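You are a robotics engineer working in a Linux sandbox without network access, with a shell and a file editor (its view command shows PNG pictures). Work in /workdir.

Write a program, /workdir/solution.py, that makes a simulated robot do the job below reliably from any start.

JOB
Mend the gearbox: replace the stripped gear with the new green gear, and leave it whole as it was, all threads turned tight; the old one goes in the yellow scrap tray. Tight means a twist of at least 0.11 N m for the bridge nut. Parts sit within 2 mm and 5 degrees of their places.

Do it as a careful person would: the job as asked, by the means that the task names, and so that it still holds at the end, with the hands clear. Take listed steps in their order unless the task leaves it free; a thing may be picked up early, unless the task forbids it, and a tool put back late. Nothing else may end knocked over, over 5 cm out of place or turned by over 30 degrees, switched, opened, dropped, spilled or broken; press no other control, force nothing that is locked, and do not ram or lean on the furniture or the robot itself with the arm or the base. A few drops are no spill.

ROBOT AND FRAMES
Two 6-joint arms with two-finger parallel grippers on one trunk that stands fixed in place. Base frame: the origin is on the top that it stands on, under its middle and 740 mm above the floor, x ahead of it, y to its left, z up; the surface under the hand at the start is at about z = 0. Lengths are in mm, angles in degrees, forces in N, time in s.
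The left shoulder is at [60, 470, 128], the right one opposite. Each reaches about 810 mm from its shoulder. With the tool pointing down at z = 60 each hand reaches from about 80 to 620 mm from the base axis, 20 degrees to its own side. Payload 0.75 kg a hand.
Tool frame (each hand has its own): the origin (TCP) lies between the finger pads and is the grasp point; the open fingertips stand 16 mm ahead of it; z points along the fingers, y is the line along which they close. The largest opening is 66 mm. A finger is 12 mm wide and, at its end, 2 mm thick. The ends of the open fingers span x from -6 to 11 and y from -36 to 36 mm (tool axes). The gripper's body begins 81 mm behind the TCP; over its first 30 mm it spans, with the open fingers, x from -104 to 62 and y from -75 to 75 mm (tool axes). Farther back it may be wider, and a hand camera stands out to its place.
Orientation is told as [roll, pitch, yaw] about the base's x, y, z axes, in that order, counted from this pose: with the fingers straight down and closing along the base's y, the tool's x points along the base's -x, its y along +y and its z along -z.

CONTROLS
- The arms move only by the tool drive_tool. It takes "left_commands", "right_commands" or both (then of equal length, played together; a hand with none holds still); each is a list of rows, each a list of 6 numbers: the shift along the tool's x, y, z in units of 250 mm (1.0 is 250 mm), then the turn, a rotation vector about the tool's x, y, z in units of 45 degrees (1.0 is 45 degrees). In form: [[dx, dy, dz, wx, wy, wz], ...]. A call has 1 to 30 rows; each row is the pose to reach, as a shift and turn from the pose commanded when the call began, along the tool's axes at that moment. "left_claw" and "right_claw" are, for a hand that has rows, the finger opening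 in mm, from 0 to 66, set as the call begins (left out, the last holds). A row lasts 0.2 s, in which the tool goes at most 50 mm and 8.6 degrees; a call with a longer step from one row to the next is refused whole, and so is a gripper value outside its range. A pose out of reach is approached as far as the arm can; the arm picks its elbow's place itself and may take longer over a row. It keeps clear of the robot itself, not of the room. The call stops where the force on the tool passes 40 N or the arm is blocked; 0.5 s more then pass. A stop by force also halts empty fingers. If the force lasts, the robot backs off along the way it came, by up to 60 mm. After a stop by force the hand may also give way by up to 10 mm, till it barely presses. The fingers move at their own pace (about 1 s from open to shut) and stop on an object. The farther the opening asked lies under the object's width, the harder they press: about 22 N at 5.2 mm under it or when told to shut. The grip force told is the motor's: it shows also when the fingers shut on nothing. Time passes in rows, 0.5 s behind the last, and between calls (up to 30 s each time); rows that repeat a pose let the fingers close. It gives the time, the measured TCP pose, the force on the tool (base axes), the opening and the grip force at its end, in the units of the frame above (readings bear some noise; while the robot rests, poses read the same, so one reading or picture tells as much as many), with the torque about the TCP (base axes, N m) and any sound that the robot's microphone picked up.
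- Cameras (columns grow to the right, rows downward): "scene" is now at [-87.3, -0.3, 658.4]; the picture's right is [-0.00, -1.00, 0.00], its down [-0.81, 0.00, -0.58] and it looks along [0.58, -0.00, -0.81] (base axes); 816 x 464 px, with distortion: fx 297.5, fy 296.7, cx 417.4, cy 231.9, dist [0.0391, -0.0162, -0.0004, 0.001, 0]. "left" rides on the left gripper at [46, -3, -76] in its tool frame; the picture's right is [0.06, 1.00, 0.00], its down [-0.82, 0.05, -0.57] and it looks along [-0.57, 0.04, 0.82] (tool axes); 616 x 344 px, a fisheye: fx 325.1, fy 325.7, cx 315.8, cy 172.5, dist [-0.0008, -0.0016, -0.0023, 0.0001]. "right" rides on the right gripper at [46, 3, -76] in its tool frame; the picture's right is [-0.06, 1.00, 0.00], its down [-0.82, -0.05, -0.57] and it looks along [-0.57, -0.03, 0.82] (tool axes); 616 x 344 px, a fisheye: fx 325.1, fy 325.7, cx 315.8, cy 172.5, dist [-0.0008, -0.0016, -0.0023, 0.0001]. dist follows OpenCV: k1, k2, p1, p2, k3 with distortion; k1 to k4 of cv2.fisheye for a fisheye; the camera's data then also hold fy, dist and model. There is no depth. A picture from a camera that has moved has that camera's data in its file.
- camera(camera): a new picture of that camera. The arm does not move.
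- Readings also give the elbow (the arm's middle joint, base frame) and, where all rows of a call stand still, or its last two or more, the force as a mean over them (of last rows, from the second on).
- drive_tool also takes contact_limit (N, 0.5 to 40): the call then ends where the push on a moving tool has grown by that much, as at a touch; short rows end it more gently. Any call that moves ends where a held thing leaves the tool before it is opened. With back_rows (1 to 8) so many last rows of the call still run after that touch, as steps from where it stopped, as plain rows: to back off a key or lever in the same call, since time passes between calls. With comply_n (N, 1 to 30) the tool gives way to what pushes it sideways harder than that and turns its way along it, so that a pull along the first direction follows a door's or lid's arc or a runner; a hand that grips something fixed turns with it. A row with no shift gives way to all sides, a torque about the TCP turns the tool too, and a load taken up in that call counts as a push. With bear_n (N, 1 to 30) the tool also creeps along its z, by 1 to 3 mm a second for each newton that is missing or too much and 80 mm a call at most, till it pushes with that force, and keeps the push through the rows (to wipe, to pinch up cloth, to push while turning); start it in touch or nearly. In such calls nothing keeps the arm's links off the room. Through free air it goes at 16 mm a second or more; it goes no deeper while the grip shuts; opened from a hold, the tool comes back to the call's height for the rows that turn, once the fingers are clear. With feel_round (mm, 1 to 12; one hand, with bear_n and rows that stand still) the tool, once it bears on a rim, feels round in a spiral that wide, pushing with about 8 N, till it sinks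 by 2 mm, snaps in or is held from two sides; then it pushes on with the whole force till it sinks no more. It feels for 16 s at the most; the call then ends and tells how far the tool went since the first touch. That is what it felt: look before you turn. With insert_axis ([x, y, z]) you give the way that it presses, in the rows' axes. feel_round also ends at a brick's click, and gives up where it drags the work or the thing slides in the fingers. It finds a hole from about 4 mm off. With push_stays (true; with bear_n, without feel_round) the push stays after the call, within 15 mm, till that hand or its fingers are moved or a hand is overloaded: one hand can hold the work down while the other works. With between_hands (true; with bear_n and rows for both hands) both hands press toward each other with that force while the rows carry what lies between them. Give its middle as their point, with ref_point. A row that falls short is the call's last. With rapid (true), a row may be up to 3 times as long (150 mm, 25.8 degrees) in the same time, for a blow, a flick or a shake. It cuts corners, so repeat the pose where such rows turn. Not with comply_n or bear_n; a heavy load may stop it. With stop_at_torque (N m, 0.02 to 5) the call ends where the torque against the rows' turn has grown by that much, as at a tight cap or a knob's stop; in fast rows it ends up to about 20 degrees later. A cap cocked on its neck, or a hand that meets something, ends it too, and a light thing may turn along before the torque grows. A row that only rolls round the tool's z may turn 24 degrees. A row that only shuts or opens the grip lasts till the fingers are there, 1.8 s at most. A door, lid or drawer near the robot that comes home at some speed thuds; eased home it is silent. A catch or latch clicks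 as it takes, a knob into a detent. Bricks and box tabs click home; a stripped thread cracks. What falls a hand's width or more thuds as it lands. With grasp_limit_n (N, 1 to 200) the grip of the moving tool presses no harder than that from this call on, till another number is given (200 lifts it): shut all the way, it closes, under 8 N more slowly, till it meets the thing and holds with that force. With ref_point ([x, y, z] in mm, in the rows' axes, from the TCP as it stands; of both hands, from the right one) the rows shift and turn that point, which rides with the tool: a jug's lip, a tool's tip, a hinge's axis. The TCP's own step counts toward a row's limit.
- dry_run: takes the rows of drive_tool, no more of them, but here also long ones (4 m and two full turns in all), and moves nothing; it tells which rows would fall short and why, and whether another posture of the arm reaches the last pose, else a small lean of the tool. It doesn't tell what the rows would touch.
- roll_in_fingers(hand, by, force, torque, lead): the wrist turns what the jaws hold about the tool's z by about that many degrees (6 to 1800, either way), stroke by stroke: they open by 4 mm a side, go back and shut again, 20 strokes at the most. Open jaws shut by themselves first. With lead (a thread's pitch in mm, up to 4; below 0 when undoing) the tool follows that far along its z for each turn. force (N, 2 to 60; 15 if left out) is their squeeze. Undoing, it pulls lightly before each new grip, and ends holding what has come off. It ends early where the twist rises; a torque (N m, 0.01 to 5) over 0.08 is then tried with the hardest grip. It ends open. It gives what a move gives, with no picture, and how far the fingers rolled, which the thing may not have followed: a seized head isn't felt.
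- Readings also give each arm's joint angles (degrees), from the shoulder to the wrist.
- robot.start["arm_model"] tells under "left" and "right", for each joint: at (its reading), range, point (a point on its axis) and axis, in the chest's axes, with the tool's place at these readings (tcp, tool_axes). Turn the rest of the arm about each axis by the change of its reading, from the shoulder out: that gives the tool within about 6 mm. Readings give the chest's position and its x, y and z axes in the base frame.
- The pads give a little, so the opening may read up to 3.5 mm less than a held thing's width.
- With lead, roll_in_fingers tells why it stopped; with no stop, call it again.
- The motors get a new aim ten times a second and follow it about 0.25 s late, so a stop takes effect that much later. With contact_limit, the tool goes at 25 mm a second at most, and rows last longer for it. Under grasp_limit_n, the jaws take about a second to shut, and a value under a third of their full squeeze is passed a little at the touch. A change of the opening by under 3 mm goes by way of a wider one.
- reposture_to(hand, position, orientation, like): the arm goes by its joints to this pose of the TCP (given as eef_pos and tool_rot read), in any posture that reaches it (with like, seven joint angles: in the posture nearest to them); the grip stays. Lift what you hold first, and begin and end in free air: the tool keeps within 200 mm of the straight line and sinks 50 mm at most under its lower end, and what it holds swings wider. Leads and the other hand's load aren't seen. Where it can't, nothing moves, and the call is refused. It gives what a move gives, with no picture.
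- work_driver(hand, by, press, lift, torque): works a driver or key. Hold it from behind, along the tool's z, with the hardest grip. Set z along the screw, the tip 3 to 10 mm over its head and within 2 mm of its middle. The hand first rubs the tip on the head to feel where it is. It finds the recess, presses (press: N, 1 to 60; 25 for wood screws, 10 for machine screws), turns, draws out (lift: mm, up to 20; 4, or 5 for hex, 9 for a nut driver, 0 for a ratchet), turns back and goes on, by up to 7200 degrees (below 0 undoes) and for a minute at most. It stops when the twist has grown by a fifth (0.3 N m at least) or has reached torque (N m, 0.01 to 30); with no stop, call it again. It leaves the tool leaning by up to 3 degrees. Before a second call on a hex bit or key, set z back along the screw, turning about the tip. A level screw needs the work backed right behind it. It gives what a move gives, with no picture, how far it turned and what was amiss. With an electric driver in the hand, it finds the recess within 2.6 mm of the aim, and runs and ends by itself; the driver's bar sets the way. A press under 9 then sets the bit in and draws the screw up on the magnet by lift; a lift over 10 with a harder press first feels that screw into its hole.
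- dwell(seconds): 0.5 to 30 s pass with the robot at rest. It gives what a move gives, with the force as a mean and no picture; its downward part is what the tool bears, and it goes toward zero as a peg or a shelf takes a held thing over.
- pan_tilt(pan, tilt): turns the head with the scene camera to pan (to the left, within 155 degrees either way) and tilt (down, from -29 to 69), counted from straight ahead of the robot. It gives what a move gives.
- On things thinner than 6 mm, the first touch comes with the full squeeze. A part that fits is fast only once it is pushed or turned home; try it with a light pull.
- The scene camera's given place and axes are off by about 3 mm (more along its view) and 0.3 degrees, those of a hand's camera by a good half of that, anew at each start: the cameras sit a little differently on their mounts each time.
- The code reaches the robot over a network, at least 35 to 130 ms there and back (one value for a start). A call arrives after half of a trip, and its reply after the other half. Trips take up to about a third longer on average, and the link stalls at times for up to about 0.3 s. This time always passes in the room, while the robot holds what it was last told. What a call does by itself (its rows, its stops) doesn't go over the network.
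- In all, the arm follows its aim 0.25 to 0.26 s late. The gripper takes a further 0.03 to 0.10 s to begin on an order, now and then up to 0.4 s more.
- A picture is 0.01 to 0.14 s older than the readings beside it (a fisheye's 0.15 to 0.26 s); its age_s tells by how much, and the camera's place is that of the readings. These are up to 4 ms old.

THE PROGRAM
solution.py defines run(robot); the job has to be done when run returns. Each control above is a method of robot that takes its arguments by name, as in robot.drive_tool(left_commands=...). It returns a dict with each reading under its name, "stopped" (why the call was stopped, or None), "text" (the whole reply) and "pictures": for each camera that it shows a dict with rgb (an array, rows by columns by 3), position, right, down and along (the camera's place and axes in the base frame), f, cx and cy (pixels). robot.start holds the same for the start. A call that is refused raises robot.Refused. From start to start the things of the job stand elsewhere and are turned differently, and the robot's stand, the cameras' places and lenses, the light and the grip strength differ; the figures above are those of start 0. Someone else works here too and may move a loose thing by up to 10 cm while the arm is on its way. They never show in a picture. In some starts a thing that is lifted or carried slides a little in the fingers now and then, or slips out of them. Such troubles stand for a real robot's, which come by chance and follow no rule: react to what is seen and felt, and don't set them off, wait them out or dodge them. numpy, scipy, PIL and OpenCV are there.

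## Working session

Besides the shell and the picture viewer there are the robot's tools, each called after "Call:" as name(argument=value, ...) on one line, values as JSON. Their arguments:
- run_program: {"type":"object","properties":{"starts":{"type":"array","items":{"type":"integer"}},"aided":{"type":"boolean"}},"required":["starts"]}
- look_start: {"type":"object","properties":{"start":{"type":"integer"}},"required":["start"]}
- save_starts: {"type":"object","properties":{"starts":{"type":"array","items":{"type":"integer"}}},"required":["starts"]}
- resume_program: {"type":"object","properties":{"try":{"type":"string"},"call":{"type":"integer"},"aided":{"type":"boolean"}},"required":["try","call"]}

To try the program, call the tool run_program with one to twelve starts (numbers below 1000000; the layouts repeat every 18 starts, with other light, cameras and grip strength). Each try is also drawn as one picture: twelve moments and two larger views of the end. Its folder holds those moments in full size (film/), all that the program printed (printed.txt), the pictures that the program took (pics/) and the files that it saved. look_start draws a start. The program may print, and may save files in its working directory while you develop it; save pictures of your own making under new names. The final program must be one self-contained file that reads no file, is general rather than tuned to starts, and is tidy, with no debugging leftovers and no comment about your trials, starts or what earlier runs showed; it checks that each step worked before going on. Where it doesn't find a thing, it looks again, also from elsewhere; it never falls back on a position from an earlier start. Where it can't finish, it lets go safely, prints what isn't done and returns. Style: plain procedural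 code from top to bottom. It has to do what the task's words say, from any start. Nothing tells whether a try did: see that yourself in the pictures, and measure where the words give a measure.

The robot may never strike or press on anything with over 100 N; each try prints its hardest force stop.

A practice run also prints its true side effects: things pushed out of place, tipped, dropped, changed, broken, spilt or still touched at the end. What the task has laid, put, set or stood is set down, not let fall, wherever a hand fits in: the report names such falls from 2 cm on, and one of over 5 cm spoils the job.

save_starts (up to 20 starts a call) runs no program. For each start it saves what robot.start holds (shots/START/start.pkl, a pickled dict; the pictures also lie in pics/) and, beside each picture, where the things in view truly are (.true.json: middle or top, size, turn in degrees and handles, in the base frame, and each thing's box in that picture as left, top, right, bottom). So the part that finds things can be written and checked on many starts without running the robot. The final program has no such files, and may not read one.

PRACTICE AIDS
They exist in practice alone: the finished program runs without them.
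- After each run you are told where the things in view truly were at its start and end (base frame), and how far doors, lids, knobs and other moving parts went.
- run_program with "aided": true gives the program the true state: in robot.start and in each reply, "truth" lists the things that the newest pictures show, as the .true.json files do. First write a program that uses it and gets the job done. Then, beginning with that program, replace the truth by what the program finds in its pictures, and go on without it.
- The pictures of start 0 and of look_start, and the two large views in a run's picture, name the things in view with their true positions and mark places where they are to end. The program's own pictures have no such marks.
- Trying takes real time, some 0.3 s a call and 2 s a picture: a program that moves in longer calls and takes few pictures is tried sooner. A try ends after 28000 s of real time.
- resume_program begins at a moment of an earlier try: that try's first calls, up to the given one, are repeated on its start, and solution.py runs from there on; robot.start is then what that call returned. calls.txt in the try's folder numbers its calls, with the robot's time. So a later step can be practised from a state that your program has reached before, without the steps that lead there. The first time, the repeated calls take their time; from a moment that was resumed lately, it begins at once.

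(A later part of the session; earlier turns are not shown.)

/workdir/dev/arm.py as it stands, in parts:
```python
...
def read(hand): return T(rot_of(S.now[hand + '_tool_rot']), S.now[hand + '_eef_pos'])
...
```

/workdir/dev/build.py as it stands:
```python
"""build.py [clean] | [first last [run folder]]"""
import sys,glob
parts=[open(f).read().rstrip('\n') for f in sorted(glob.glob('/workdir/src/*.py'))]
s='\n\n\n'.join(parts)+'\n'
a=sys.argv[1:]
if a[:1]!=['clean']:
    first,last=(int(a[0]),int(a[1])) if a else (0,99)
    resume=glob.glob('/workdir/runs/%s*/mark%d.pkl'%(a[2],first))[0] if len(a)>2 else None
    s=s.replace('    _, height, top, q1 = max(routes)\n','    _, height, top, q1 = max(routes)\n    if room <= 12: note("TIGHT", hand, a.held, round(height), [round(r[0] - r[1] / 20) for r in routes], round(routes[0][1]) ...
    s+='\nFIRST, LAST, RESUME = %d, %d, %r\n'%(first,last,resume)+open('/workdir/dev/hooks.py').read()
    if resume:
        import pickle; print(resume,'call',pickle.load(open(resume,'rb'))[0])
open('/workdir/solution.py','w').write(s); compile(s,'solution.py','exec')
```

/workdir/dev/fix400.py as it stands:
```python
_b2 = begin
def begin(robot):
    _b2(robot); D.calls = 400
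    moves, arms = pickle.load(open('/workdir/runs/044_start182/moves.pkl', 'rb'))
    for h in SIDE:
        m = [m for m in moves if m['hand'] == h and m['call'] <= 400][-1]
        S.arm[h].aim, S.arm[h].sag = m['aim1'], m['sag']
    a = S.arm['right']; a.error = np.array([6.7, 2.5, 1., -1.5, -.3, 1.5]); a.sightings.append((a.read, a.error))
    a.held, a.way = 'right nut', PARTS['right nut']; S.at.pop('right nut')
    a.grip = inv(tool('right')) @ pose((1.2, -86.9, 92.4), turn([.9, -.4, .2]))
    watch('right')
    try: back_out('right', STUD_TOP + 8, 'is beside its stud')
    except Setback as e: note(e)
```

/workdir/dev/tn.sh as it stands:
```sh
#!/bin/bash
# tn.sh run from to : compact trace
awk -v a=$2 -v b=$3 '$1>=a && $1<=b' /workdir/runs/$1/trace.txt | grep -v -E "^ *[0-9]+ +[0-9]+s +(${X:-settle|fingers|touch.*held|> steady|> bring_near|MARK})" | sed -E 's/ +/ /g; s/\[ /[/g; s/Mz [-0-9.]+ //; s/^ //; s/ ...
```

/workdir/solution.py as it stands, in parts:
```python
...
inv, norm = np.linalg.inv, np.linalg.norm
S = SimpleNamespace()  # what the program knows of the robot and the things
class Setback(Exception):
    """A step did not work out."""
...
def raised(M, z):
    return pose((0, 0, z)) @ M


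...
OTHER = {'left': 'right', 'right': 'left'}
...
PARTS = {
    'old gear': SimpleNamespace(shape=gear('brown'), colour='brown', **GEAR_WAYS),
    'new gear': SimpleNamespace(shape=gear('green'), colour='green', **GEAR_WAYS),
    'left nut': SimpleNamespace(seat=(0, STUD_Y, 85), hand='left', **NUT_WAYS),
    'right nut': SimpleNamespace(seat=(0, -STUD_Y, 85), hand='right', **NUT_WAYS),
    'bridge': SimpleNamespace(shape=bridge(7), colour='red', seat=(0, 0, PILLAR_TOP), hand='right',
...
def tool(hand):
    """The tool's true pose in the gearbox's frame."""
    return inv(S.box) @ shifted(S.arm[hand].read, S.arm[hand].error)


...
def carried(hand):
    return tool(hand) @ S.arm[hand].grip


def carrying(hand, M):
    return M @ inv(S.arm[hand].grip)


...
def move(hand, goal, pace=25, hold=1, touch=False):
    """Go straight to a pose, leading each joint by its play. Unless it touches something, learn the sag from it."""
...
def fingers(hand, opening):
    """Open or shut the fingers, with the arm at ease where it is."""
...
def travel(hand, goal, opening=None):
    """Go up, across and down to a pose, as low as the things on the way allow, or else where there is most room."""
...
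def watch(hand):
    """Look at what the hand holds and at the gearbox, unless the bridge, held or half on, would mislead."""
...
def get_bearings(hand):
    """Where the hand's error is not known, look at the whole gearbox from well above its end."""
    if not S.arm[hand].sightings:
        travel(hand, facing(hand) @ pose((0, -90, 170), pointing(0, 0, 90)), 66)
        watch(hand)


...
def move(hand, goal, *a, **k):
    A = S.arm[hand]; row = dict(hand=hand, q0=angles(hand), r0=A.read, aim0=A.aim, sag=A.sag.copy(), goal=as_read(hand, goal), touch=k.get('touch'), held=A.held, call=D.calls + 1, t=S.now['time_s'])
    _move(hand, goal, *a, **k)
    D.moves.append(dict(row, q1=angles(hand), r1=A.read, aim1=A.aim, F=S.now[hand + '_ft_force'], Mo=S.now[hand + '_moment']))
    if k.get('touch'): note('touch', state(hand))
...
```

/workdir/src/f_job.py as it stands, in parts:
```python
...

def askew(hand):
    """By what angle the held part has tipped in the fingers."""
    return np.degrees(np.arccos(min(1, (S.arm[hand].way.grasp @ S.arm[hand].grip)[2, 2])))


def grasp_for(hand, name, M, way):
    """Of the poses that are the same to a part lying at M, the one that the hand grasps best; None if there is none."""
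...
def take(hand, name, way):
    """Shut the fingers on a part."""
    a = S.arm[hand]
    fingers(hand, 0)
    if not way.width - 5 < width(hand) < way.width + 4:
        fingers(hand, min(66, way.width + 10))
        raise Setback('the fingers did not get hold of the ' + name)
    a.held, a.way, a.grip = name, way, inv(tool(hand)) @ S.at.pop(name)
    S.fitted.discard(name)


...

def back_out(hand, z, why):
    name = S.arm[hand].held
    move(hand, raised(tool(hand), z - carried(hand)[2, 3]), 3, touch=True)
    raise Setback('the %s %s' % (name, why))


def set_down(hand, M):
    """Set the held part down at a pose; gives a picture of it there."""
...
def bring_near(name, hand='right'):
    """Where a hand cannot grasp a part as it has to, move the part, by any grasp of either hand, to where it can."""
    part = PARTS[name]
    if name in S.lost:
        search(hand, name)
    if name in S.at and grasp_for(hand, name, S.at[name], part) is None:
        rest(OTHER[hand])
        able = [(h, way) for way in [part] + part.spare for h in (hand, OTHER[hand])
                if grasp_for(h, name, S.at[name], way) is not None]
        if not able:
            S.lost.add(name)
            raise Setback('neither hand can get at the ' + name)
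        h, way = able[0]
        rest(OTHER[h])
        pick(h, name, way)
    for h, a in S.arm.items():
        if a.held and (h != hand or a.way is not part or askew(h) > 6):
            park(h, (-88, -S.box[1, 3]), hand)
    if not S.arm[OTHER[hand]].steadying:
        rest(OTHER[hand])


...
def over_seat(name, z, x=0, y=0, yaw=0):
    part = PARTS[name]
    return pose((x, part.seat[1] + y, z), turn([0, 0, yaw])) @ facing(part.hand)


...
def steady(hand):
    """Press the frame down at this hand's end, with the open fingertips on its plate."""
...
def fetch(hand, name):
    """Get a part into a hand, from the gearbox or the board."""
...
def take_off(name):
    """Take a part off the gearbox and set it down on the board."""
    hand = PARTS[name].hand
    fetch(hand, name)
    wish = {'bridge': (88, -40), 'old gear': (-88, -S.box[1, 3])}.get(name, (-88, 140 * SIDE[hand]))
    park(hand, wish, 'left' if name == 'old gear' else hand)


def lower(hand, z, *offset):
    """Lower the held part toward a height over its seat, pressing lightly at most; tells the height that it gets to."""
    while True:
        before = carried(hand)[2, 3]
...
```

```bash
cd /workdir && cat dev/pick.py; ls dev; python3 dev/pick.py 046_start182:410 046_start182:417 045_start182:393 045_start182:397 -c 2 -s 1 2>&1 | tail -3
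```

```text
"""pick.py run:call ... [-c cols -s scale -w width]"""
import sys,argparse
sys.path.insert(0,'/workdir/dev')
from show import *
a=argparse.ArgumentParser(); a.add_argument('what',nargs='+'); a.add_argument('-c',type=int,default=3); a.add_argument('-s',type=float,default=1.5); a.add_argument('-w',type=int,default=340); a=a.parse_args()
ims=[]
for w in a.what:
    run,n=w.split(':'); n=int(n); d,T=load(run); ts=[t for t in T if t['call']==n]; c=pic(d,ts[0]); last={}
    for t in ts: last[(len(t['shape']),t['shape'][0].colour)]=t
    m=overlay(c,[(t['shape'],t['result'][0],t['others']) for t in last.values()],a.s)
    k=max(0,int((m.shape[1]-a.w*a.s)/2)); m=np.ascontiguousarray(m[:,k:m.shape[1]-k]); cv2.putText(m,w[4:]+' '+' '.join('%.2f/%d'%t['result'][1:] for t in last.values()),(4,14),0,.5,(0,255,255)); ims.append(m)
sheet(ims,min(a.c,len(ims)))
arm.py
build.py
cams.py
dbg.py
e3.py
e4.py
e5.py
e6.py
e7.py
faults.py
fix305.py
fix366.py
fix400.py
fol.py
gw.sh
hooks.py
kin.py
lib0.py
mdl.py
mk.sh
mont.py
mv.py
ov.py
parktest.py
pick.py
piv.py
plt.py
show.py
t1.py
t10.py
t11.py
t12.py
t13.py
t14.py
t15.py
t16.py
t17.py
t18.py
t19.py
t2.py
t20.py
t21.py
t22.py
t3.py
t4.py
t40.py
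t41.py
t42.py
t43.py
t5.py
t6.py
t7.py
t8.py
t9.py
tip.py
tn.sh
tr.sh
trk.py
vis0.py
```

View /workdir/pics/m.png

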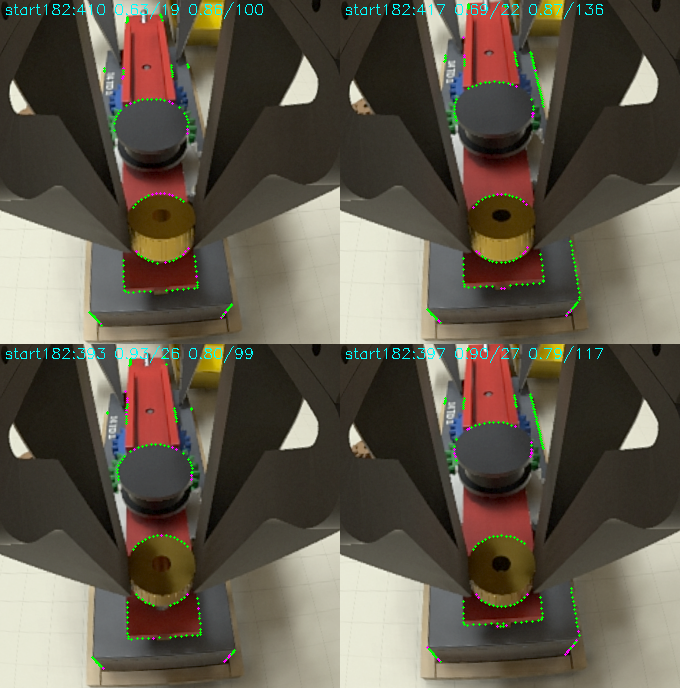

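```bash
cd /workdir && cat dev/show.py
```

```text
"""show.py run call [call...] [-c cols] : overlays of the tracks on those pictures"""
import sys,glob,pickle
from PIL import Image
for f in ('src/a_base','src/b_shapes','src/c_vision','dev/ov'): exec(open('/workdir/%s.py'%f).read())
def load(run):
    d=glob.glob('/workdir/runs/%s*'%run)[0]; return d,pickle.load(open(d+'/tracks.pkl','rb'))
def pic(d,t):
    cams=[int(l.split()[0]) for l in open(d+'/calls.txt') if 'camera' in l]
    fs=sorted((x for x in glob.glob(d+'/pics/*.png')),key=lambda x:int(x.split('/')[-1].split('_')[0]))
    f=fs[cams.index(t['call'])-len(cams)] if t['call'] else d+'/pics/000_scene.png'
    c=dict(t['c']); c['rgb']=np.array(Image.open(f).convert('RGB')); h,w=c['rgb'].shape[:2]
    c['hidden']=np.unpackbits(t['hidden'])[:h*w].reshape(h,w)>0; develop(c,t['gain']); return c
if __name__=='__main__':
    import argparse
    a=argparse.ArgumentParser(); a.add_argument('run'); a.add_argument('calls',type=int,nargs='+'); a.add_argument('-c',type=int,default=3); a.add_argument('-s',type=float,default=1.5); a.add_argument('-w',type=int,default=340); a=a.parse_args()
    d,T=load(a.run); ims=[]
    for n in a.calls:
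        ts=[t for t in T if t['call']==n]; c=pic(d,ts[0]); last={}
        for t in ts: last[(len(t['shape']),t['shape'][0].colour)]=t
        m=overlay(c,[(t['shape'],t['result'][0],t['others']) for t in last.values()],a.s)
        k=max(0,int((m.shape[1]-a.w*a.s)/2)); m=np.ascontiguousarray(m[:,k:m.shape[1]-k]); cv2.putText(m,'%d '%n+' '.join('%.2f/%d'%t['result'][1:] for t in last.values()),(4,14),0,.5,(0,255,255)); ims.append(m)
    sheet(ims,min(a.c,len(ims)))
```

```bash
cd /workdir && python3 - <<'E'
p='src/f_job.py'; s=open(p).read()
def rep(a,b):
    global s
    assert s.count(a)==1,a
    s=s.replace(a,b)
rep('''def askew(hand):
    """By what angle the held part has tipped in the fingers."""
    return np.degrees(np.arccos(min(1, (S.arm[hand].way.grasp @ S.arm[hand].grip)[2, 2])))


''','')
rep("""    a.held, a.way, a.grip = name, way, inv(tool(hand)) @ S.at.pop(name)
""","""    a.held, a.way, a.grip, a.square = name, way, inv(tool(hand)) @ S.at.pop(name), way is PARTS[name]
""")
rep("""def back_out(hand, z, why):
    name = S.arm[hand].held
    move(hand, raised(tool(hand), z - carried(hand)[2, 3]), 3, touch=True)
    raise Setback('the %s %s' % (name, why))
""",'''def back_out(hand, z, why):
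    """Lift the held part to a height and give up this grip on it, since it may no longer sit square in the fingers."""
    a = S.arm[hand]
    a.square = False
    move(hand, raised(tool(hand), z - carried(hand)[2, 3]), 3, touch=True)
    raise Setback('the %s %s' % (a.held, why))
''')
rep("""        if a.held and (h != hand or a.way is not part or askew(h) > 6):
""","""        if a.held and not (h == hand and a.square):
""")
rep("""    hand = PARTS[name].hand
    fetch(hand, name)
    steady(OTHER[hand])
    get_bearings(hand)
    travel(hand, carrying(hand, over_seat(name, height)))
    watch(hand)
    if askew(hand) > 10:
        raise Setback('the %s has tipped in the fingers' % name)
""","""    hand = PARTS[name].hand
    fetch(hand, name)
    steady(OTHER[hand])
    get_bearings(hand)
    travel(hand, carrying(hand, over_seat(name, height)))
    watch(hand)
    if (PARTS[name].grasp @ S.arm[hand].grip)[2, 2] < np.cos(np.radians(10)):
        back_out(hand, height, 'has tipped in the fingers')
""")
open(p,'w').write(s)
E
grep -n askew src/*.py; python3 dev/build.py 7 7 044_start182; sed 's/a.held, a.way = /a.square = True; a.held, a.way = /' dev/fix400.py >> solution.py
```

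```text
/workdir/runs/044_start182/mark7.pkl call 369
```

Call:
resume_program(try="044_start182", call=400, aided=true)

```text
start 182: the program ran to its end; ended at 712 s after 115 calls; force stops 0; side effects: gb frame is still touched; picture: runs/047_start182/film.png
truly, at the start (base frame, mm): blue gear middle [350.0, -13.0, 62.0], turned -90.0 degrees; green gear middle [374.0, -196.0, 30.0], turned -151.0 degrees; white gear middle [350.0, -82.0, 77.0], turned -90.0 degrees; bearing bridge middle [350.0, -40.0, 88.0], turned -90.0 degrees; bridge nut middle [350.0, 50.0, 91.0], turned -90.0 degrees; bridge nut middle [350.0, -130.0, 91.0], turned -90.0 degrees; output pulley middle [350.0, -82.0, 99.0], turned -90.0 degrees; stripped gear middle [350.0, -47.0, 66.0], turned -90.0 degrees; yellow scrap tray top [435.0, 175.0, 22.0], turned -90.0 degrees; motor pinion middle [350.0, 22.0, 59.0], turned to 0.0 degrees (shut 0.0, open 360.0); gearbox frame middle [350.0, -40.0, 56.0], turned -90.0 degrees; yellow scrap tray middle [435.0, 175.0, 29.0], turned -90.0 degrees; cream project board middle [365.0, -40.0, 16.0], turned -90.0 degrees; gearbox leaflet middle [641.0, -52.0, 133.0], turned -90.0 degrees
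truly, at the end (base frame, mm): blue gear middle [350.0, -12.0, 62.0], turned -90.0 degrees; green gear middle [350.0, -47.0, 66.0], turned -150.0 degrees; white gear middle [350.0, -81.0, 77.0], turned -97.0 degrees; bearing bridge middle [350.0, -39.0, 88.0], turned -90.0 degrees; bridge nut middle [263.0, 99.0, 24.0], turned 97.0 degrees; bridge nut middle [350.0, -130.0, 91.0], turned 50.0 degrees; output pulley middle [350.0, -81.0, 99.0], turned -97.0 degrees; stripped gear middle [261.0, 1.0, 30.0], turned -90.0 degrees; yellow scrap tray top [435.0, 175.0, 22.0], turned -90.0 degrees; motor pinion middle [350.0, 22.0, 59.0], turned to -0.0 degrees (shut 0.0, open 360.0); gearbox frame middle [350.0, -40.0, 56.0], turned -90.0 degrees; cream project board middle [365.0, -40.0, 16.0], turned -90.0 degrees; yellow scrap tray middle [435.0, 175.0, 29.0], turned -90.0 degrees; gearbox leaflet middle [641.0, -52.0, 133.0], turned -90.0 degrees
truly, parts that move: motor pinion turns from 0 (shut) to 360 (open) degrees: 0 at the start, 0 to 0 on the way, -0 at the end
time 712 calls 515
```

```bash
cd /workdir && python3 dev/build.py
```

```text
(no output)
```

Call:
run_program(starts=[184,185,186,187,188,189,190,191,192,193,194,195], aided=true)

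```text
start 184: the program ran to its end; ended at 851 s after 587 calls; force stops 0; side effects: none; picture: runs/048_start184/film.png
truly, at the start (base frame, mm): blue gear middle [350.0, -13.0, 62.0], turned -90.0 degrees; green gear middle [299.0, -324.0, 30.0], turned -90.0 degrees; white gear middle [350.0, -81.0, 77.0], turned -90.0 degrees; bearing bridge middle [350.0, -40.0, 88.0], turned -90.0 degrees; bridge nut middle [350.0, 50.0, 91.0], turned -90.0 degrees; bridge nut middle [350.0, -130.0, 91.0], turned -90.0 degrees; output pulley middle [350.0, -81.0, 99.0], turned -90.0 degrees; stripped gear middle [350.0, -47.0, 66.0], turned -90.0 degrees; yellow scrap tray top [435.0, 175.0, 22.0], turned -90.0 degrees; motor pinion middle [350.0, 22.0, 59.0], turned to 0.0 degrees (shut 0.0, open 360.0); gearbox frame middle [350.0, -40.0, 56.0], turned -90.0 degrees; yellow scrap tray middle [435.0, 175.0, 29.0], turned -90.0 degrees; cream project board middle [365.0, -40.0, 16.0], turned -90.0 degrees; gearbox leaflet middle [635.0, -40.0, 133.0], turned -90.0 degrees
truly, at the end (base frame, mm): blue gear middle [350.0, -13.0, 62.0], turned -90.0 degrees; green gear middle [350.0, -47.0, 66.0], turned -91.0 degrees; white gear middle [350.0, -82.0, 77.0], turned -92.0 degrees; bearing bridge middle [350.0, -40.0, 88.0], turned -90.0 degrees; bridge nut middle [350.0, 50.0, 91.0], turned 59.0 degrees; bridge nut middle [350.0, -130.0, 91.0], turned 38.0 degrees; output pulley middle [350.0, -82.0, 99.0], turned -92.0 degrees; stripped gear middle [433.0, 171.0, 34.0], turned -151.0 degrees; yellow scrap tray top [435.0, 175.0, 22.0], turned -90.0 degrees; yellow scrap tray middle [435.0, 175.0, 29.0], turned -90.0 degrees; gearbox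 frame middle [350.0, -40.0, 56.0], turned -90.0 degrees; motor pinion middle [350.0, 21.0, 59.0], turned to 0.0 degrees (shut 0.0, open 360.0); cream project board middle [365.0, -40.0, 16.0], turned -90.0 degrees
truly, parts that move: motor pinion turns from 0 (shut) to 360 (open) degrees: 0 at the start, 0 to 0 on the way, 0 at the end
time 851 calls 587

start 185: the program ran to its end; ended at 407 s after 260 calls; force stops 0; side effects: none; picture: runs/048_start185/film.png
truly, at the start (base frame, mm): blue gear middle [250.0, -13.0, 62.0], turned -90.0 degrees; green gear middle [304.0, -261.0, 30.0], turned 135.0 degrees; white gear middle [250.0, -82.0, 77.0], turned -90.0 degrees; bearing bridge middle [250.0, -40.0, 88.0], turned -90.0 degrees; bridge nut middle [250.0, 50.0, 91.0], turned -90.0 degrees; bridge nut middle [250.0, -130.0, 91.0], turned -90.0 degrees; output pulley middle [250.0, -82.0, 99.0], turned -90.0 degrees; stripped gear middle [250.0, -47.0, 66.0], turned -90.0 degrees; yellow scrap tray top [335.0, 175.0, 22.0], turned -90.0 degrees; yellow scrap tray middle [335.0, 175.0, 29.0], turned -90.0 degrees; gearbox frame middle [250.0, -40.0, 56.0], turned -90.0 degrees; motor pinion middle [250.0, 22.0, 59.0], turned to 0.0 degrees (shut 0.0, open 360.0); cream project board middle [265.0, -40.0, 16.0], turned -90.0 degrees; gearbox leaflet middle [542.0, -57.0, 133.0], turned -91.0 degrees
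truly, at the end (base frame, mm): blue gear middle [250.0, -13.0, 62.0], turned -89.0 degrees; green gear middle [304.0, -261.0, 30.0], turned 135.0 degrees; white gear middle [321.0, -75.0, 42.0], turned -90.0 degrees; bearing bridge middle [327.0, -31.0, 34.0], turned -76.0 degrees; bridge nut middle [163.0, 100.0, 24.0], turned 79.0 degrees; bridge nut middle [163.0, -178.0, 24.0], turned 78.0 degrees; output pulley middle [341.0, -71.0, 34.0], turned -90.0 degrees; stripped gear middle [250.0, -47.0, 66.0], turned -92.0 degrees; yellow scrap tray top [335.0, 175.0, 22.0], turned -90.0 degrees; yellow scrap tray middle [335.0, 175.0, 29.0], turned -90.0 degrees; motor pinion middle [250.0, 22.0, 59.0], turned to -0.0 degrees (shut 0.0, open 360.0); gearbox frame middle [250.0, -40.0, 56.0], turned -90.0 degrees; cream project board middle [265.0, -40.0, 16.0], turned -90.0 degrees; gearbox leaflet middle [542.0, -57.0, 133.0], turned -91.0 degrees
truly, parts that move: motor pinion turns from 0 (shut) to 360 (open) degrees: 0 at the start, 0 to 0 on the way, -0 at the end
Setback: the bridge slipped out of the fingers
Setback: neither hand can get at the bridge
Setback: neither hand can get at the bridge
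Setback: neither hand can get at the bridge
Setback: neither hand can get at the bridge
Setback: neither hand can get at the bridge
Setback: neither hand can get at the bridge
Not done: take the bridge off, take the old gear off, put the new gear on, put the bridge back, screw the right nut tight, screw the left nut tight, put the old gear in the tray
time 407 calls 260

start 186: the program ran to its end; ended at 887 s after 631 calls; force stops 0; side effects: none; picture: runs/048_start186/film.png
truly, at the start (base frame, mm): blue gear middle [350.0, -13.0, 62.0], turned -90.0 degrees; green gear middle [249.0, -15.0, 30.0], turned 3.0 degrees; white gear middle [350.0, -82.0, 77.0], turned -90.0 degrees; bearing bridge middle [350.0, -40.0, 88.0], turned -90.0 degrees; bridge nut middle [350.0, 50.0, 91.0], turned -90.0 degrees; bridge nut middle [350.0, -130.0, 91.0], turned -90.0 degrees; output pulley middle [350.0, -82.0, 99.0], turned -90.0 degrees; stripped gear middle [350.0, -47.0, 66.0], turned -90.0 degrees; yellow scrap tray top [435.0, 175.0, 22.0], turned -90.0 degrees; motor pinion middle [350.0, 22.0, 59.0], turned to -0.0 degrees (shut 0.0, open 360.0); yellow scrap tray middle [435.0, 175.0, 29.0], turned -90.0 degrees; gearbox frame middle [350.0, -40.0, 56.0], turned -90.0 degrees; cream project board middle [365.0, -40.0, 16.0], turned -90.0 degrees; gearbox leaflet middle [640.0, -50.0, 133.0], turned -90.0 degrees
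truly, at the end (base frame, mm): blue gear middle [350.0, -13.0, 62.0], turned -90.0 degrees; green gear middle [350.0, -47.0, 66.0], turned 0.0 degrees; white gear middle [350.0, -81.0, 77.0], turned -85.0 degrees; bearing bridge middle [350.0, -39.0, 88.0], turned -90.0 degrees; bridge nut middle [350.0, 50.0, 91.0], turned 38.0 degrees; bridge nut middle [349.0, -130.0, 91.0], turned 37.0 degrees; output pulley middle [350.0, -81.0, 99.0], turned -85.0 degrees; stripped gear middle [436.0, 175.0, 34.0], turned -141.0 degrees; yellow scrap tray top [435.0, 175.0, 22.0], turned -90.0 degrees; yellow scrap tray middle [435.0, 175.0, 29.0], turned -90.0 degrees; motor pinion middle [350.0, 22.0, 59.0], turned to 0.0 degrees (shut 0.0, open 360.0); gearbox frame middle [350.0, -40.0, 56.0], turned -90.0 degrees; cream project board middle [365.0, -40.0, 16.0], turned -90.0 degrees
truly, parts that move: motor pinion turns from 0 (shut) to 360 (open) degrees: -0 at the start, -0 to -0 on the way, 0 at the end
time 887 calls 631

start 187: the program ran to its end; ended at 912 s after 629 calls; force stops 0; side effects: none; picture: runs/048_start187/film.png
truly, at the start (base frame, mm): blue gear middle [350.0, 37.0, 62.0], turned -90.0 degrees; green gear middle [386.0, -231.0, 30.0], turned -22.0 degrees; white gear middle [350.0, -32.0, 77.0], turned -90.0 degrees; bearing bridge middle [350.0, 10.0, 88.0], turned -90.0 degrees; bridge nut middle [350.0, 100.0, 91.0], turned -90.0 degrees; bridge nut middle [350.0, -80.0, 91.0], turned -90.0 degrees; output pulley middle [350.0, -32.0, 99.0], turned -90.0 degrees; stripped gear middle [350.0, 3.0, 66.0], turned -90.0 degrees; yellow scrap tray top [435.0, 225.0, 22.0], turned -90.0 degrees; gearbox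 frame middle [350.0, 10.0, 56.0], turned -90.0 degrees; motor pinion middle [350.0, 72.0, 59.0], turned to 0.0 degrees (shut 0.0, open 360.0); cream project board middle [365.0, 10.0, 16.0], turned -90.0 degrees; yellow scrap tray middle [435.0, 225.0, 29.0], turned -90.0 degrees; gearbox leaflet middle [635.0, 10.0, 133.0], turned -90.0 degrees
truly, at the end (base frame, mm): blue gear middle [350.0, 38.0, 62.0], turned -90.0 degrees; green gear middle [350.0, 3.0, 66.0], turned -16.0 degrees; white gear middle [350.0, -31.0, 77.0], turned -89.0 degrees; bearing bridge middle [350.0, 10.0, 88.0], turned -90.0 degrees; bridge nut middle [350.0, 100.0, 91.0], turned 44.0 degrees; bridge nut middle [350.0, -80.0, 91.0], turned 56.0 degrees; output pulley middle [350.0, -31.0, 99.0], turned -89.0 degrees; stripped gear middle [439.0, 223.0, 34.0], turned -151.0 degrees; yellow scrap tray top [438.0, 224.0, 22.0], turned -90.0 degrees; yellow scrap tray middle [438.0, 224.0, 29.0], turned -90.0 degrees; motor pinion middle [350.0, 72.0, 59.0], turned to -0.0 degrees (shut 0.0, open 360.0); gearbox frame middle [350.0, 10.0, 56.0], turned -90.0 degrees; cream project board middle [365.0, 10.0, 16.0], turned -90.0 degrees; yellow duster middle [134.0, -721.0, 23.0], its own corners [[193.0, -819.0, 13.0], [104.0, -807.0, 20.0], [11.0, -637.0, 21.0], [243.0, -643.0, 29.0]], 37% lying open
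truly, parts that move: motor pinion turns from 0 (shut) to 360 (open) degrees: 0 at the start, 0 to 0 on the way, -0 at the end
time 912 calls 629

start 188: the program ran to its end; ended at 958 s after 672 calls; force stops 0; side effects: none; picture: runs/048_start188/film.png
truly, at the start (base frame, mm): blue gear middle [300.0, 37.0, 62.0], turned -90.0 degrees; green gear middle [162.0, -185.0, 30.0], turned -125.0 degrees; white gear middle [300.0, -32.0, 77.0], turned -90.0 degrees; bearing bridge middle [300.0, 10.0, 88.0], turned -90.0 degrees; bridge nut middle [300.0, 100.0, 91.0], turned -90.0 degrees; bridge nut middle [300.0, -80.0, 91.0], turned -90.0 degrees; output pulley middle [300.0, -32.0, 99.0], turned -90.0 degrees; stripped gear middle [300.0, 3.0, 66.0], turned -90.0 degrees; yellow scrap tray top [297.0, 191.0, 22.0], turned 78.0 degrees; motor pinion middle [300.0, 72.0, 59.0], turned to 0.0 degrees (shut 0.0, open 360.0); yellow scrap tray middle [297.0, 191.0, 29.0], turned 78.0 degrees; gearbox frame middle [300.0, 10.0, 56.0], turned -90.0 degrees; cream project board middle [315.0, 10.0, 16.0], turned -90.0 degrees; gearbox leaflet middle [585.0, 10.0, 133.0], turned -90.0 degrees
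truly, at the end (base frame, mm): blue gear middle [300.0, 38.0, 62.0], turned -90.0 degrees; green gear middle [300.0, 3.0, 66.0], turned -120.0 degrees; white gear middle [300.0, -31.0, 77.0], turned -80.0 degrees; bearing bridge middle [300.0, 11.0, 88.0], turned -91.0 degrees; bridge nut middle [300.0, 100.0, 91.0], turned 35.0 degrees; bridge nut middle [300.0, -80.0, 91.0], turned 21.0 degrees; output pulley middle [300.0, -31.0, 99.0], turned -80.0 degrees; stripped gear middle [297.0, 188.0, 34.0], turned -135.0 degrees; yellow scrap tray top [297.0, 191.0, 22.0], turned 78.0 degrees; yellow scrap tray middle [297.0, 191.0, 29.0], turned 78.0 degrees; motor pinion middle [300.0, 72.0, 59.0], turned to -0.0 degrees (shut 0.0, open 360.0); gearbox frame middle [300.0, 10.0, 56.0], turned -90.0 degrees; cream project board middle [315.0, 10.0, 16.0], turned -90.0 degrees
truly, parts that move: motor pinion turns from 0 (shut) to 360 (open) degrees: 0 at the start, 0 to 0 on the way, -0 at the end
time 958 calls 672

start 189: the program ran to its end; ended at 847 s after 604 calls; force stops 0; side effects: none; picture: runs/048_start189/film.png
truly, at the start (base frame, mm): blue gear middle [350.0, -13.0, 62.0], turned -90.0 degrees; green gear middle [392.0, -199.0, 30.0], turned -172.0 degrees; white gear middle [350.0, -82.0, 77.0], turned -90.0 degrees; bearing bridge middle [350.0, -40.0, 88.0], turned -90.0 degrees; bridge nut middle [350.0, 50.0, 91.0], turned -90.0 degrees; bridge nut middle [350.0, -130.0, 91.0], turned -90.0 degrees; output pulley middle [350.0, -82.0, 99.0], turned -90.0 degrees; stripped gear middle [350.0, -47.0, 66.0], turned -90.0 degrees; yellow scrap tray top [435.0, 175.0, 22.0], turned -90.0 degrees; motor pinion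 middle [350.0, 22.0, 59.0], turned to 0.0 degrees (shut 0.0, open 360.0); gearbox frame middle [350.0, -40.0, 56.0], turned -90.0 degrees; yellow scrap tray middle [435.0, 175.0, 29.0], turned -90.0 degrees; cream project board middle [365.0, -40.0, 16.0], turned -90.0 degrees; gearbox leaflet middle [644.0, -21.0, 133.0], turned -90.0 degrees
truly, at the end (base frame, mm): blue gear middle [350.0, -13.0, 62.0], turned -90.0 degrees; green gear middle [350.0, -48.0, 66.0], turned -180.0 degrees; white gear middle [350.0, -82.0, 77.0], turned -84.0 degrees; bearing bridge middle [350.0, -40.0, 88.0], turned -90.0 degrees; bridge nut middle [350.0, 50.0, 91.0], turned 41.0 degrees; bridge nut middle [350.0, -130.0, 91.0], turned 54.0 degrees; output pulley middle [350.0, -82.0, 99.0], turned -84.0 degrees; stripped gear middle [435.0, 172.0, 34.0], turned -107.0 degrees; yellow scrap tray top [435.0, 175.0, 22.0], turned -90.0 degrees; yellow scrap tray middle [435.0, 175.0, 29.0], turned -90.0 degrees; gearbox frame middle [350.0, -40.0, 56.0], turned -90.0 degrees; motor pinion middle [350.0, 21.0, 59.0], turned to -0.0 degrees (shut 0.0, open 360.0); cream project board middle [365.0, -40.0, 16.0], turned -90.0 degrees
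truly, parts that move: motor pinion turns from 0 (shut) to 360 (open) degrees: 0 at the start, 0 to 0 on the way, -0 at the end
time 846 calls 604

start 190: the program ran to its end; ended at 982 s after 692 calls; force stops 0; side effects: none; picture: runs/048_start190/film.png
truly, at the start (base frame, mm): blue gear middle [350.0, -13.0, 62.0], turned -90.0 degrees; green gear middle [333.0, -321.0, 30.0], turned 171.0 degrees; white gear middle [350.0, -81.0, 77.0], turned -90.0 degrees; bearing bridge middle [350.0, -40.0, 88.0], turned -90.0 degrees; bridge nut middle [350.0, 50.0, 91.0], turned -90.0 degrees; bridge nut middle [350.0, -130.0, 91.0], turned -90.0 degrees; output pulley middle [350.0, -81.0, 99.0], turned -90.0 degrees; stripped gear middle [350.0, -47.0, 66.0], turned -90.0 degrees; yellow scrap tray top [435.0, 175.0, 22.0], turned -90.0 degrees; motor pinion middle [350.0, 22.0, 59.0], turned to 0.0 degrees (shut 0.0, open 360.0); gearbox frame middle [350.0, -40.0, 56.0], turned -90.0 degrees; yellow scrap tray middle [435.0, 175.0, 29.0], turned -90.0 degrees; cream project board middle [365.0, -40.0, 16.0], turned -90.0 degrees; gearbox leaflet middle [635.0, -40.0, 133.0], turned -90.0 degrees
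truly, at the end (base frame, mm): blue gear middle [350.0, -13.0, 62.0], turned -90.0 degrees; green gear middle [350.0, -47.0, 66.0], turned 165.0 degrees; white gear middle [350.0, -81.0, 77.0], turned -93.0 degrees; bearing bridge middle [350.0, -39.0, 88.0], turned -90.0 degrees; bridge nut middle [350.0, 50.0, 91.0], turned 68.0 degrees; bridge nut middle [350.0, -130.0, 91.0], turned 12.0 degrees; output pulley middle [350.0, -81.0, 99.0], turned -93.0 degrees; stripped gear middle [432.0, 173.0, 34.0], turned -136.0 degrees; yellow scrap tray top [435.0, 175.0, 22.0], turned -90.0 degrees; yellow scrap tray middle [435.0, 175.0, 29.0], turned -90.0 degrees; gearbox frame middle [350.0, -40.0, 56.0], turned -90.0 degrees; motor pinion middle [350.0, 22.0, 59.0], turned to 0.0 degrees (shut 0.0, open 360.0); cream project board middle [365.0, -40.0, 16.0], turned -90.0 degrees
truly, parts that move: motor pinion turns from 0 (shut) to 360 (open) degrees: 0 at the start, 0 to 0 on the way, 0 at the end
time 982 calls 692

start 191: the program ran to its end; ended at 991 s after 670 calls; force stops 0; side effects: none; picture: runs/048_start191/film.png
truly, at the start (base frame, mm): blue gear middle [300.0, -63.0, 62.0], turned -90.0 degrees; green gear middle [359.0, -295.0, 30.0], turned 25.0 degrees; white gear middle [300.0, -132.0, 77.0], turned -90.0 degrees; bearing bridge middle [300.0, -90.0, 88.0], turned -90.0 degrees; bridge nut middle [300.0, 0.0, 91.0], turned -90.0 degrees; bridge nut middle [300.0, -180.0, 91.0], turned -90.0 degrees; output pulley middle [300.0, -132.0, 99.0], turned -90.0 degrees; stripped gear middle [300.0, -97.0, 66.0], turned -90.0 degrees; yellow scrap tray top [385.0, 125.0, 22.0], turned -90.0 degrees; motor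 pinion middle [300.0, -28.0, 59.0], turned to 0.0 degrees (shut 0.0, open 360.0); yellow scrap tray middle [385.0, 125.0, 29.0], turned -90.0 degrees; gearbox frame middle [300.0, -90.0, 56.0], turned -90.0 degrees; cream project board middle [315.0, -90.0, 16.0], turned -90.0 degrees; gearbox leaflet middle [585.0, -90.0, 133.0], turned -90.0 degrees
truly, at the end (base frame, mm): blue gear middle [300.0, -62.0, 62.0], turned -90.0 degrees; green gear middle [300.0, -97.0, 66.0], turned 107.0 degrees; white gear middle [300.0, -131.0, 77.0], turned -85.0 degrees; bearing bridge middle [300.0, -89.0, 88.0], turned -90.0 degrees; bridge nut middle [300.0, 1.0, 91.0], turned -132.0 degrees; bridge nut middle [300.0, -179.0, 91.0], turned -31.0 degrees; output pulley middle [300.0, -131.0, 99.0], turned -85.0 degrees; stripped gear middle [384.0, 127.0, 34.0], turned -165.0 degrees; yellow scrap tray top [385.0, 125.0, 22.0], turned -90.0 degrees; gearbox frame middle [300.0, -89.0, 56.0], turned -90.0 degrees; yellow scrap tray middle [385.0, 125.0, 29.0], turned -90.0 degrees; cream project board middle [315.0, -90.0, 16.0], turned -90.0 degrees; motor pinion middle [300.0, -28.0, 59.0], turned to -0.0 degrees (shut 0.0, open 360.0); gearbox leaflet middle [585.0, -90.0, 133.0], turned -90.0 degrees
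truly, parts that move: motor pinion turns from 0 (shut) to 360 (open) degrees: 0 at the start, 0 to 0 on the way, -0 at the end
time 991 calls 670

start 192: the program ran to its end; ended at 903 s after 613 calls; force stops 0; side effects: none; picture: runs/048_start192/film.png
truly, at the start (base frame, mm): blue gear middle [350.0, 37.0, 62.0], turned -90.0 degrees; green gear middle [250.0, 108.0, 30.0], turned -26.0 degrees; white gear middle [350.0, -31.0, 77.0], turned -90.0 degrees; bearing bridge middle [350.0, 10.0, 88.0], turned -90.0 degrees; bridge nut middle [350.0, 100.0, 91.0], turned -90.0 degrees; bridge nut middle [350.0, -80.0, 91.0], turned -90.0 degrees; output pulley middle [350.0, -31.0, 99.0], turned -90.0 degrees; stripped gear middle [350.0, 3.0, 66.0], turned -90.0 degrees; yellow scrap tray top [435.0, 225.0, 22.0], turned -90.0 degrees; motor pinion middle [350.0, 72.0, 59.0], turned to -0.0 degrees (shut 0.0, open 360.0); gearbox frame middle [350.0, 10.0, 56.0], turned -90.0 degrees; yellow scrap tray middle [435.0, 225.0, 29.0], turned -90.0 degrees; cream project board middle [365.0, 10.0, 16.0], turned -90.0 degrees; gearbox leaflet middle [635.0, 10.0, 133.0], turned -90.0 degrees
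truly, at the end (base frame, mm): blue gear middle [350.0, 38.0, 62.0], turned -90.0 degrees; green gear middle [350.0, 4.0, 66.0], turned 15.0 degrees; white gear middle [350.0, -31.0, 77.0], turned -90.0 degrees; bearing bridge middle [350.0, 11.0, 88.0], turned -90.0 degrees; bridge nut middle [349.0, 100.0, 91.0], turned 49.0 degrees; bridge nut middle [350.0, -80.0, 91.0], turned -176.0 degrees; output pulley middle [350.0, -31.0, 99.0], turned -90.0 degrees; stripped gear middle [435.0, 225.0, 34.0], turned -135.0 degrees; yellow scrap tray top [435.0, 225.0, 22.0], turned -90.0 degrees; yellow scrap tray middle [435.0, 225.0, 29.0], turned -90.0 degrees; motor pinion middle [350.0, 72.0, 59.0], turned to -0.0 degrees (shut 0.0, open 360.0); gearbox frame middle [350.0, 10.0, 56.0], turned -90.0 degrees; cream project board middle [365.0, 10.0, 16.0], turned -90.0 degrees; yellow duster middle [134.0, -721.0, 23.0], its own corners [[194.0, -819.0, 13.0], [105.0, -807.0, 20.0], [12.0, -637.0, 21.0], [243.0, -643.0, 29.0]], 37% lying open
truly, parts that move: motor pinion turns from 0 (shut) to 360 (open) degrees: -0 at the start, -0 to -0 on the way, -0 at the end
time 903 calls 613

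start 193: the program ran to its end; ended at 840 s after 605 calls; force stops 0; side effects: none; picture: runs/048_start193/film.png
truly, at the start (base frame, mm): blue gear middle [250.0, 37.0, 62.0], turned -90.0 degrees; green gear middle [162.0, -163.0, 30.0], turned -29.0 degrees; white gear middle [250.0, -32.0, 77.0], turned -90.0 degrees; bearing bridge middle [250.0, 10.0, 88.0], turned -90.0 degrees; bridge nut middle [250.0, 100.0, 91.0], turned -90.0 degrees; bridge nut middle [250.0, -80.0, 91.0], turned -90.0 degrees; output pulley middle [250.0, -32.0, 99.0], turned -90.0 degrees; stripped gear middle [250.0, 3.0, 66.0], turned -90.0 degrees; yellow scrap tray top [244.0, 198.0, 22.0], turned -158.0 degrees; gearbox frame middle [250.0, 10.0, 56.0], turned -90.0 degrees; motor pinion middle [250.0, 72.0, 59.0], turned to 0.0 degrees (shut 0.0, open 360.0); yellow scrap tray middle [244.0, 198.0, 29.0], turned -158.0 degrees; cream project board middle [265.0, 10.0, 16.0], turned -90.0 degrees; gearbox leaflet middle [537.0, 26.0, 133.0], turned -89.0 degrees
truly, at the end (base frame, mm): blue gear middle [250.0, 37.0, 62.0], turned -90.0 degrees; green gear middle [250.0, 3.0, 66.0], turned -46.0 degrees; white gear middle [250.0, -31.0, 77.0], turned -80.0 degrees; bearing bridge middle [250.0, 10.0, 88.0], turned -90.0 degrees; bridge nut middle [250.0, 100.0, 91.0], turned 43.0 degrees; bridge nut middle [250.0, -80.0, 91.0], turned 57.0 degrees; output pulley middle [250.0, -31.0, 99.0], turned -80.0 degrees; stripped gear middle [244.0, 195.0, 34.0], turned -135.0 degrees; yellow scrap tray top [244.0, 198.0, 22.0], turned -158.0 degrees; yellow scrap tray middle [244.0, 198.0, 29.0], turned -158.0 degrees; motor pinion middle [250.0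, 72.0, 59.0], turned to 0.0 degrees (shut 0.0, open 360.0); gearbox frame middle [250.0, 10.0, 56.0], turned -90.0 degrees; cream project board middle [265.0, 10.0, 16.0], turned -90.0 degrees; gearbox leaflet middle [537.0, 26.0, 133.0], turned -89.0 degrees
truly, parts that move: motor pinion turns from 0 (shut) to 360 (open) degrees: 0 at the start, 0 to 0 on the way, 0 at the end
time 840 calls 605

start 194: the program ran to its end; ended at 880 s after 587 calls; force stops 0; side effects: none; picture: runs/048_start194/film.png
truly, at the start (base frame, mm): blue gear middle [300.0, -63.0, 62.0], turned -90.0 degrees; green gear middle [390.0, -192.0, 30.0], turned -91.0 degrees; white gear middle [300.0, -132.0, 77.0], turned -90.0 degrees; bearing bridge middle [300.0, -90.0, 88.0], turned -90.0 degrees; bridge nut middle [300.0, 0.0, 91.0], turned -90.0 degrees; bridge nut middle [300.0, -180.0, 91.0], turned -90.0 degrees; output pulley middle [300.0, -132.0, 99.0], turned -90.0 degrees; stripped gear middle [300.0, -97.0, 66.0], turned -90.0 degrees; yellow scrap tray top [385.0, 125.0, 22.0], turned -90.0 degrees; yellow scrap tray middle [385.0, 125.0, 29.0], turned -90.0 degrees; motor pinion middle [300.0, -28.0, 59.0], turned to 0.0 degrees (shut 0.0, open 360.0); gearbox frame middle [300.0, -90.0, 56.0], turned -90.0 degrees; cream project board middle [315.0, -90.0, 16.0], turned -90.0 degrees; gearbox leaflet middle [588.0, -107.0, 133.0], turned -90.0 degrees
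truly, at the end (base frame, mm): blue gear middle [300.0, -62.0, 62.0], turned -90.0 degrees; green gear middle [300.0, -97.0, 66.0], turned -120.0 degrees; white gear middle [300.0, -131.0, 77.0], turned -93.0 degrees; bearing bridge middle [300.0, -89.0, 88.0], turned -90.0 degrees; bridge nut middle [300.0, 0.0, 91.0], turned 40.0 degrees; bridge nut middle [300.0, -180.0, 91.0], turned 54.0 degrees; output pulley middle [300.0, -131.0, 99.0], turned -93.0 degrees; stripped gear middle [390.0, 122.0, 34.0], turned -16.0 degrees; yellow scrap tray top [389.0, 125.0, 22.0], turned -90.0 degrees; gearbox frame middle [300.0, -90.0, 56.0], turned -90.0 degrees; yellow scrap tray middle [389.0, 125.0, 29.0], turned -90.0 degrees; cream project board middle [315.0, -90.0, 16.0], turned -90.0 degrees; motor pinion middle [300.0, -28.0, 59.0], turned to -0.0 degrees (shut 0.0, open 360.0); gearbox leaflet middle [588.0, -107.0, 133.0], turned -90.0 degrees
truly, parts that move: motor pinion turns from 0 (shut) to 360 (open) degrees: 0 at the start, 0 to 0 on the way, -0 at the end
time 880 calls 587

start 195: the program ran to its end; ended at 1006 s after 669 calls; force stops 0; side effects: none; picture: runs/048_start195/film.png
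truly, at the start (base frame, mm): blue gear middle [350.0, -13.0, 62.0], turned -90.0 degrees; green gear middle [436.0, 34.0, 30.0], turned -169.0 degrees; white gear middle [350.0, -82.0, 77.0], turned -90.0 degrees; bearing bridge middle [350.0, -40.0, 88.0], turned -90.0 degrees; bridge nut middle [350.0, 50.0, 91.0], turned -90.0 degrees; bridge nut middle [350.0, -130.0, 91.0], turned -90.0 degrees; output pulley middle [350.0, -82.0, 99.0], turned -90.0 degrees; stripped gear middle [350.0, -47.0, 66.0], turned -90.0 degrees; yellow scrap tray top [393.0, 137.0, 22.0], turned -86.0 degrees; motor pinion middle [350.0, 22.0, 59.0], turned to -0.0 degrees (shut 0.0, open 360.0); gearbox frame middle [350.0, -40.0, 56.0], turned -90.0 degrees; yellow scrap tray middle [393.0, 137.0, 29.0], turned -86.0 degrees; cream project board middle [365.0, -40.0, 16.0], turned -90.0 degrees; gearbox leaflet middle [640.0, -53.0, 133.0], turned -89.0 degrees
truly, at the end (base frame, mm): blue gear middle [350.0, -12.0, 62.0], turned -90.0 degrees; green gear middle [350.0, -47.0, 66.0], turned -75.0 degrees; white gear middle [350.0, -81.0, 77.0], turned -83.0 degrees; bearing bridge middle [350.0, -39.0, 88.0], turned -90.0 degrees; bridge nut middle [350.0, 50.0, 91.0], turned 39.0 degrees; bridge nut middle [350.0, -130.0, 91.0], turned 63.0 degrees; output pulley middle [350.0, -81.0, 99.0], turned -83.0 degrees; stripped gear middle [393.0, 138.0, 34.0], turned -149.0 degrees; yellow scrap tray top [393.0, 137.0, 22.0], turned -86.0 degrees; yellow scrap tray middle [393.0, 137.0, 29.0], turned -86.0 degrees; motor pinion middle [350.0, 22.0, 59.0], turned to -0.0 degrees (shut 0.0, open 360.0); gearbox frame middle [350.0, -40.0, 56.0], turned -90.0 degrees; cream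 project board middle [365.0, -40.0, 16.0], turned -90.0 degrees
truly, parts that move: motor pinion turns from 0 (shut) to 360 (open) degrees: -0 at the start, -0 to -0 on the way, -0 at the end
time 1006 calls 669
```

```bash
cd /workdir; X="centre|stroke|spin|fingers" W=200 dev/tn.sh 048_start185 205 262 | grep -v "settle .* 1\.[16] " | head -60; ls runs/048_start185/pics | tail -12
```

```text
205 TRUE bridge nut [-87, -138, 24] y78 t0
205 locate right right nut 35.0 -> True 0.94/50 [-86.4 -138.4 18.2][-0.1 -0.2 0.3]
206 MARK 3 call 206
206 STEP 3 take_off bridge
206 > steady left
206 > take_on_seat right bridge
206 > come_over right 44.0
210 travel right 44.0 -> [0.2 -12. 122.5] yaw -89.9 F[-0.3 0. 1.6] w 43.6
211 TRUE bridge nut [-87, 140, 24] y79 t0
211 sight right -> True 0.91/154 err [-3. 5.8 0.7 0.4 -0.2 -4.2]
211 watch right -> 
212 settle right 1.5 -> [0.6 -11.9 109.8] yaw -90.2 F[0.5 0.3 1.7] w 43.6
213 sight right -> True 0.94/165 err [-3. 5.6 1.3 0.3 0. -4. ]
213 watch right -> 
214 settle right 1.0 -> [0.2 -12. 107.4] yaw -90.2 F[3.2 4.1 0.2] w 43.6
215 settle right 0.9 -> [0. -11.7 94.9] yaw -90.0 F[0.6 1.3 2.6] w 43.6
216 take right bridge -> [-0.9 -11.9 95.2] yaw -89.9 F[-1.5 -1. -0.4] w 25.6 held [0. 0. 81.][0. 0. 0.]
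218 TRUE  bearing bridge [0, -1, 136] y-90 t1; 
218 inspect right -> 0.74/68 0.70/64 0.60/54 0.74/67 off [-0.1 0.5 -1. -0.4 0. 0.3]
218 watch right -> held [0.5 -1. 129.8][-0.6 0.1 -0.3]
218 > set_down right
220 REPLY ['stopped in row 3 (right hand): the held thing left the tool; the commanded pose is now the measured one']
222 SETBACK the bridge slipped out of the fingers
222 STEP 3 take_off bridge
222 > look_on_seat right bridge
224 travel right 66.0 -> [-1.7 -12.7 132. ] yaw -90.1 F[0.2 0.6 2. ] w 65.9
225 TRUE   bearing bridge [52, 3, 57] y-68 t109;  stripped gear [0, -7, 66] y-92 t0
225 locate right bridge 10.0 -> False 0.08/9 [3.2 -0.8 36.2][-10.2 0. 0. ]
225 locate right bridge 10.0 -> False 0.08/9 0.02/2 [3.2 -0.8 36.2][-10.2 0. 0. ]
225 locate right bridge 10.0 -> False 0.08/9 0.02/2 0.02/3 [3.2 -0.8 36.2][-10.2 0. 0. ]
225 > search right bridge
227 touch [-5.8 88.6 93.9] yaw -90.2 F[0.1 0.3 -3.6] w 53.6
230 travel left -> [1.1 366.8 202.9] yaw 0.1 F[2.6 -1.9 1.7] w 53.6
234 travel right 66.0 -> [-39.9 -96. 165.7] yaw 65.6 F[-0.1 0.9 0.4] w 65.9
235 TRUE  bearing bridge [77, 9, 34] y-76 t109; 
235 locate right bridge 25.0 -> False 0.02/1 0.30/39 0.21/31 0.34/43 [3.2 -0.8 36.2][-10.2 0. 0. ]
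238 travel right -> [-0.9 -291.7 201.2] yaw 0.0 F[0.1 1.9 0.8] w 65.9
241 travel right 66.0 -> [11.3 -49.5 167. ] yaw 62.3 F[-0.2 0.8 2.1] w 65.9
242 locate right bridge 25.0 -> True 0.11/2 0.26/48 0.20/38 0.46/91 [76.1 28.2 28.7][-2.1 -41.6 13.2]
242 SETBACK neither hand can get at the bridge
242 STEP 3 take_off bridge
242 > search right bridge
244 travel right 66.0 -> [23.3 -62.4 165.7] yaw 60.0 F[2.4 5.3 1.1] w 65.9
245 locate right bridge 25.0 -> True 0.48/106 0.20/40 0.19/38 0.39/90 [80.6 8.5 29.1][-5.2 -41.7 12.6]
245 SETBACK neither hand can get at the bridge
245 STEP 3 take_off bridge
245 > search right bridge
247 travel right 66.0 -> [25.2 -80.8 164.9] yaw 58.8 F[2.5 4.6 -0.1] w 65.9
248 locate right bridge 25.0 -> True 0.58/116 0.25/52 0.21/41 0.40/91 [80.2 7.7 29.8][-6.6 -41.6 12.3]
248 SETBACK neither hand can get at the bridge
248 STEP 3 take_off bridge
248 > search right bridge
250 travel right 66.0 -> [25.1 -81.4 165.3] yaw 58.7 F[3. 5. 1.2] w 65.9
251 locate right bridge 25.0 -> True 0.57/117 0.25/52 0.22/44 0.41/94 [79.6 7.6 30.6][-6.5 -41.4 12.3]
251 SETBACK neither hand can get at the bridge
251 STEP 3 take_off bridge
251 > search right bridge
253 travel right 66.0 -> [25.4 -83. 165.7] yaw 58.7 F[1.6 2. -0.3] w 65.9
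254 locate right bridge 25.0 -> True 0.54/109 0.25/51 0.21/43 0.40/90 [81.5 0.7 31. ][-7.9 -41.6 12.1]
254 SETBACK neither hand can get at the bridge
282_right.json
282_right.png
285_right.json
285_right.png
288_right.json
288_right.png
291_right.json
291_right.png
294_right.json
294_right.png
297_right.json
297_right.png
```

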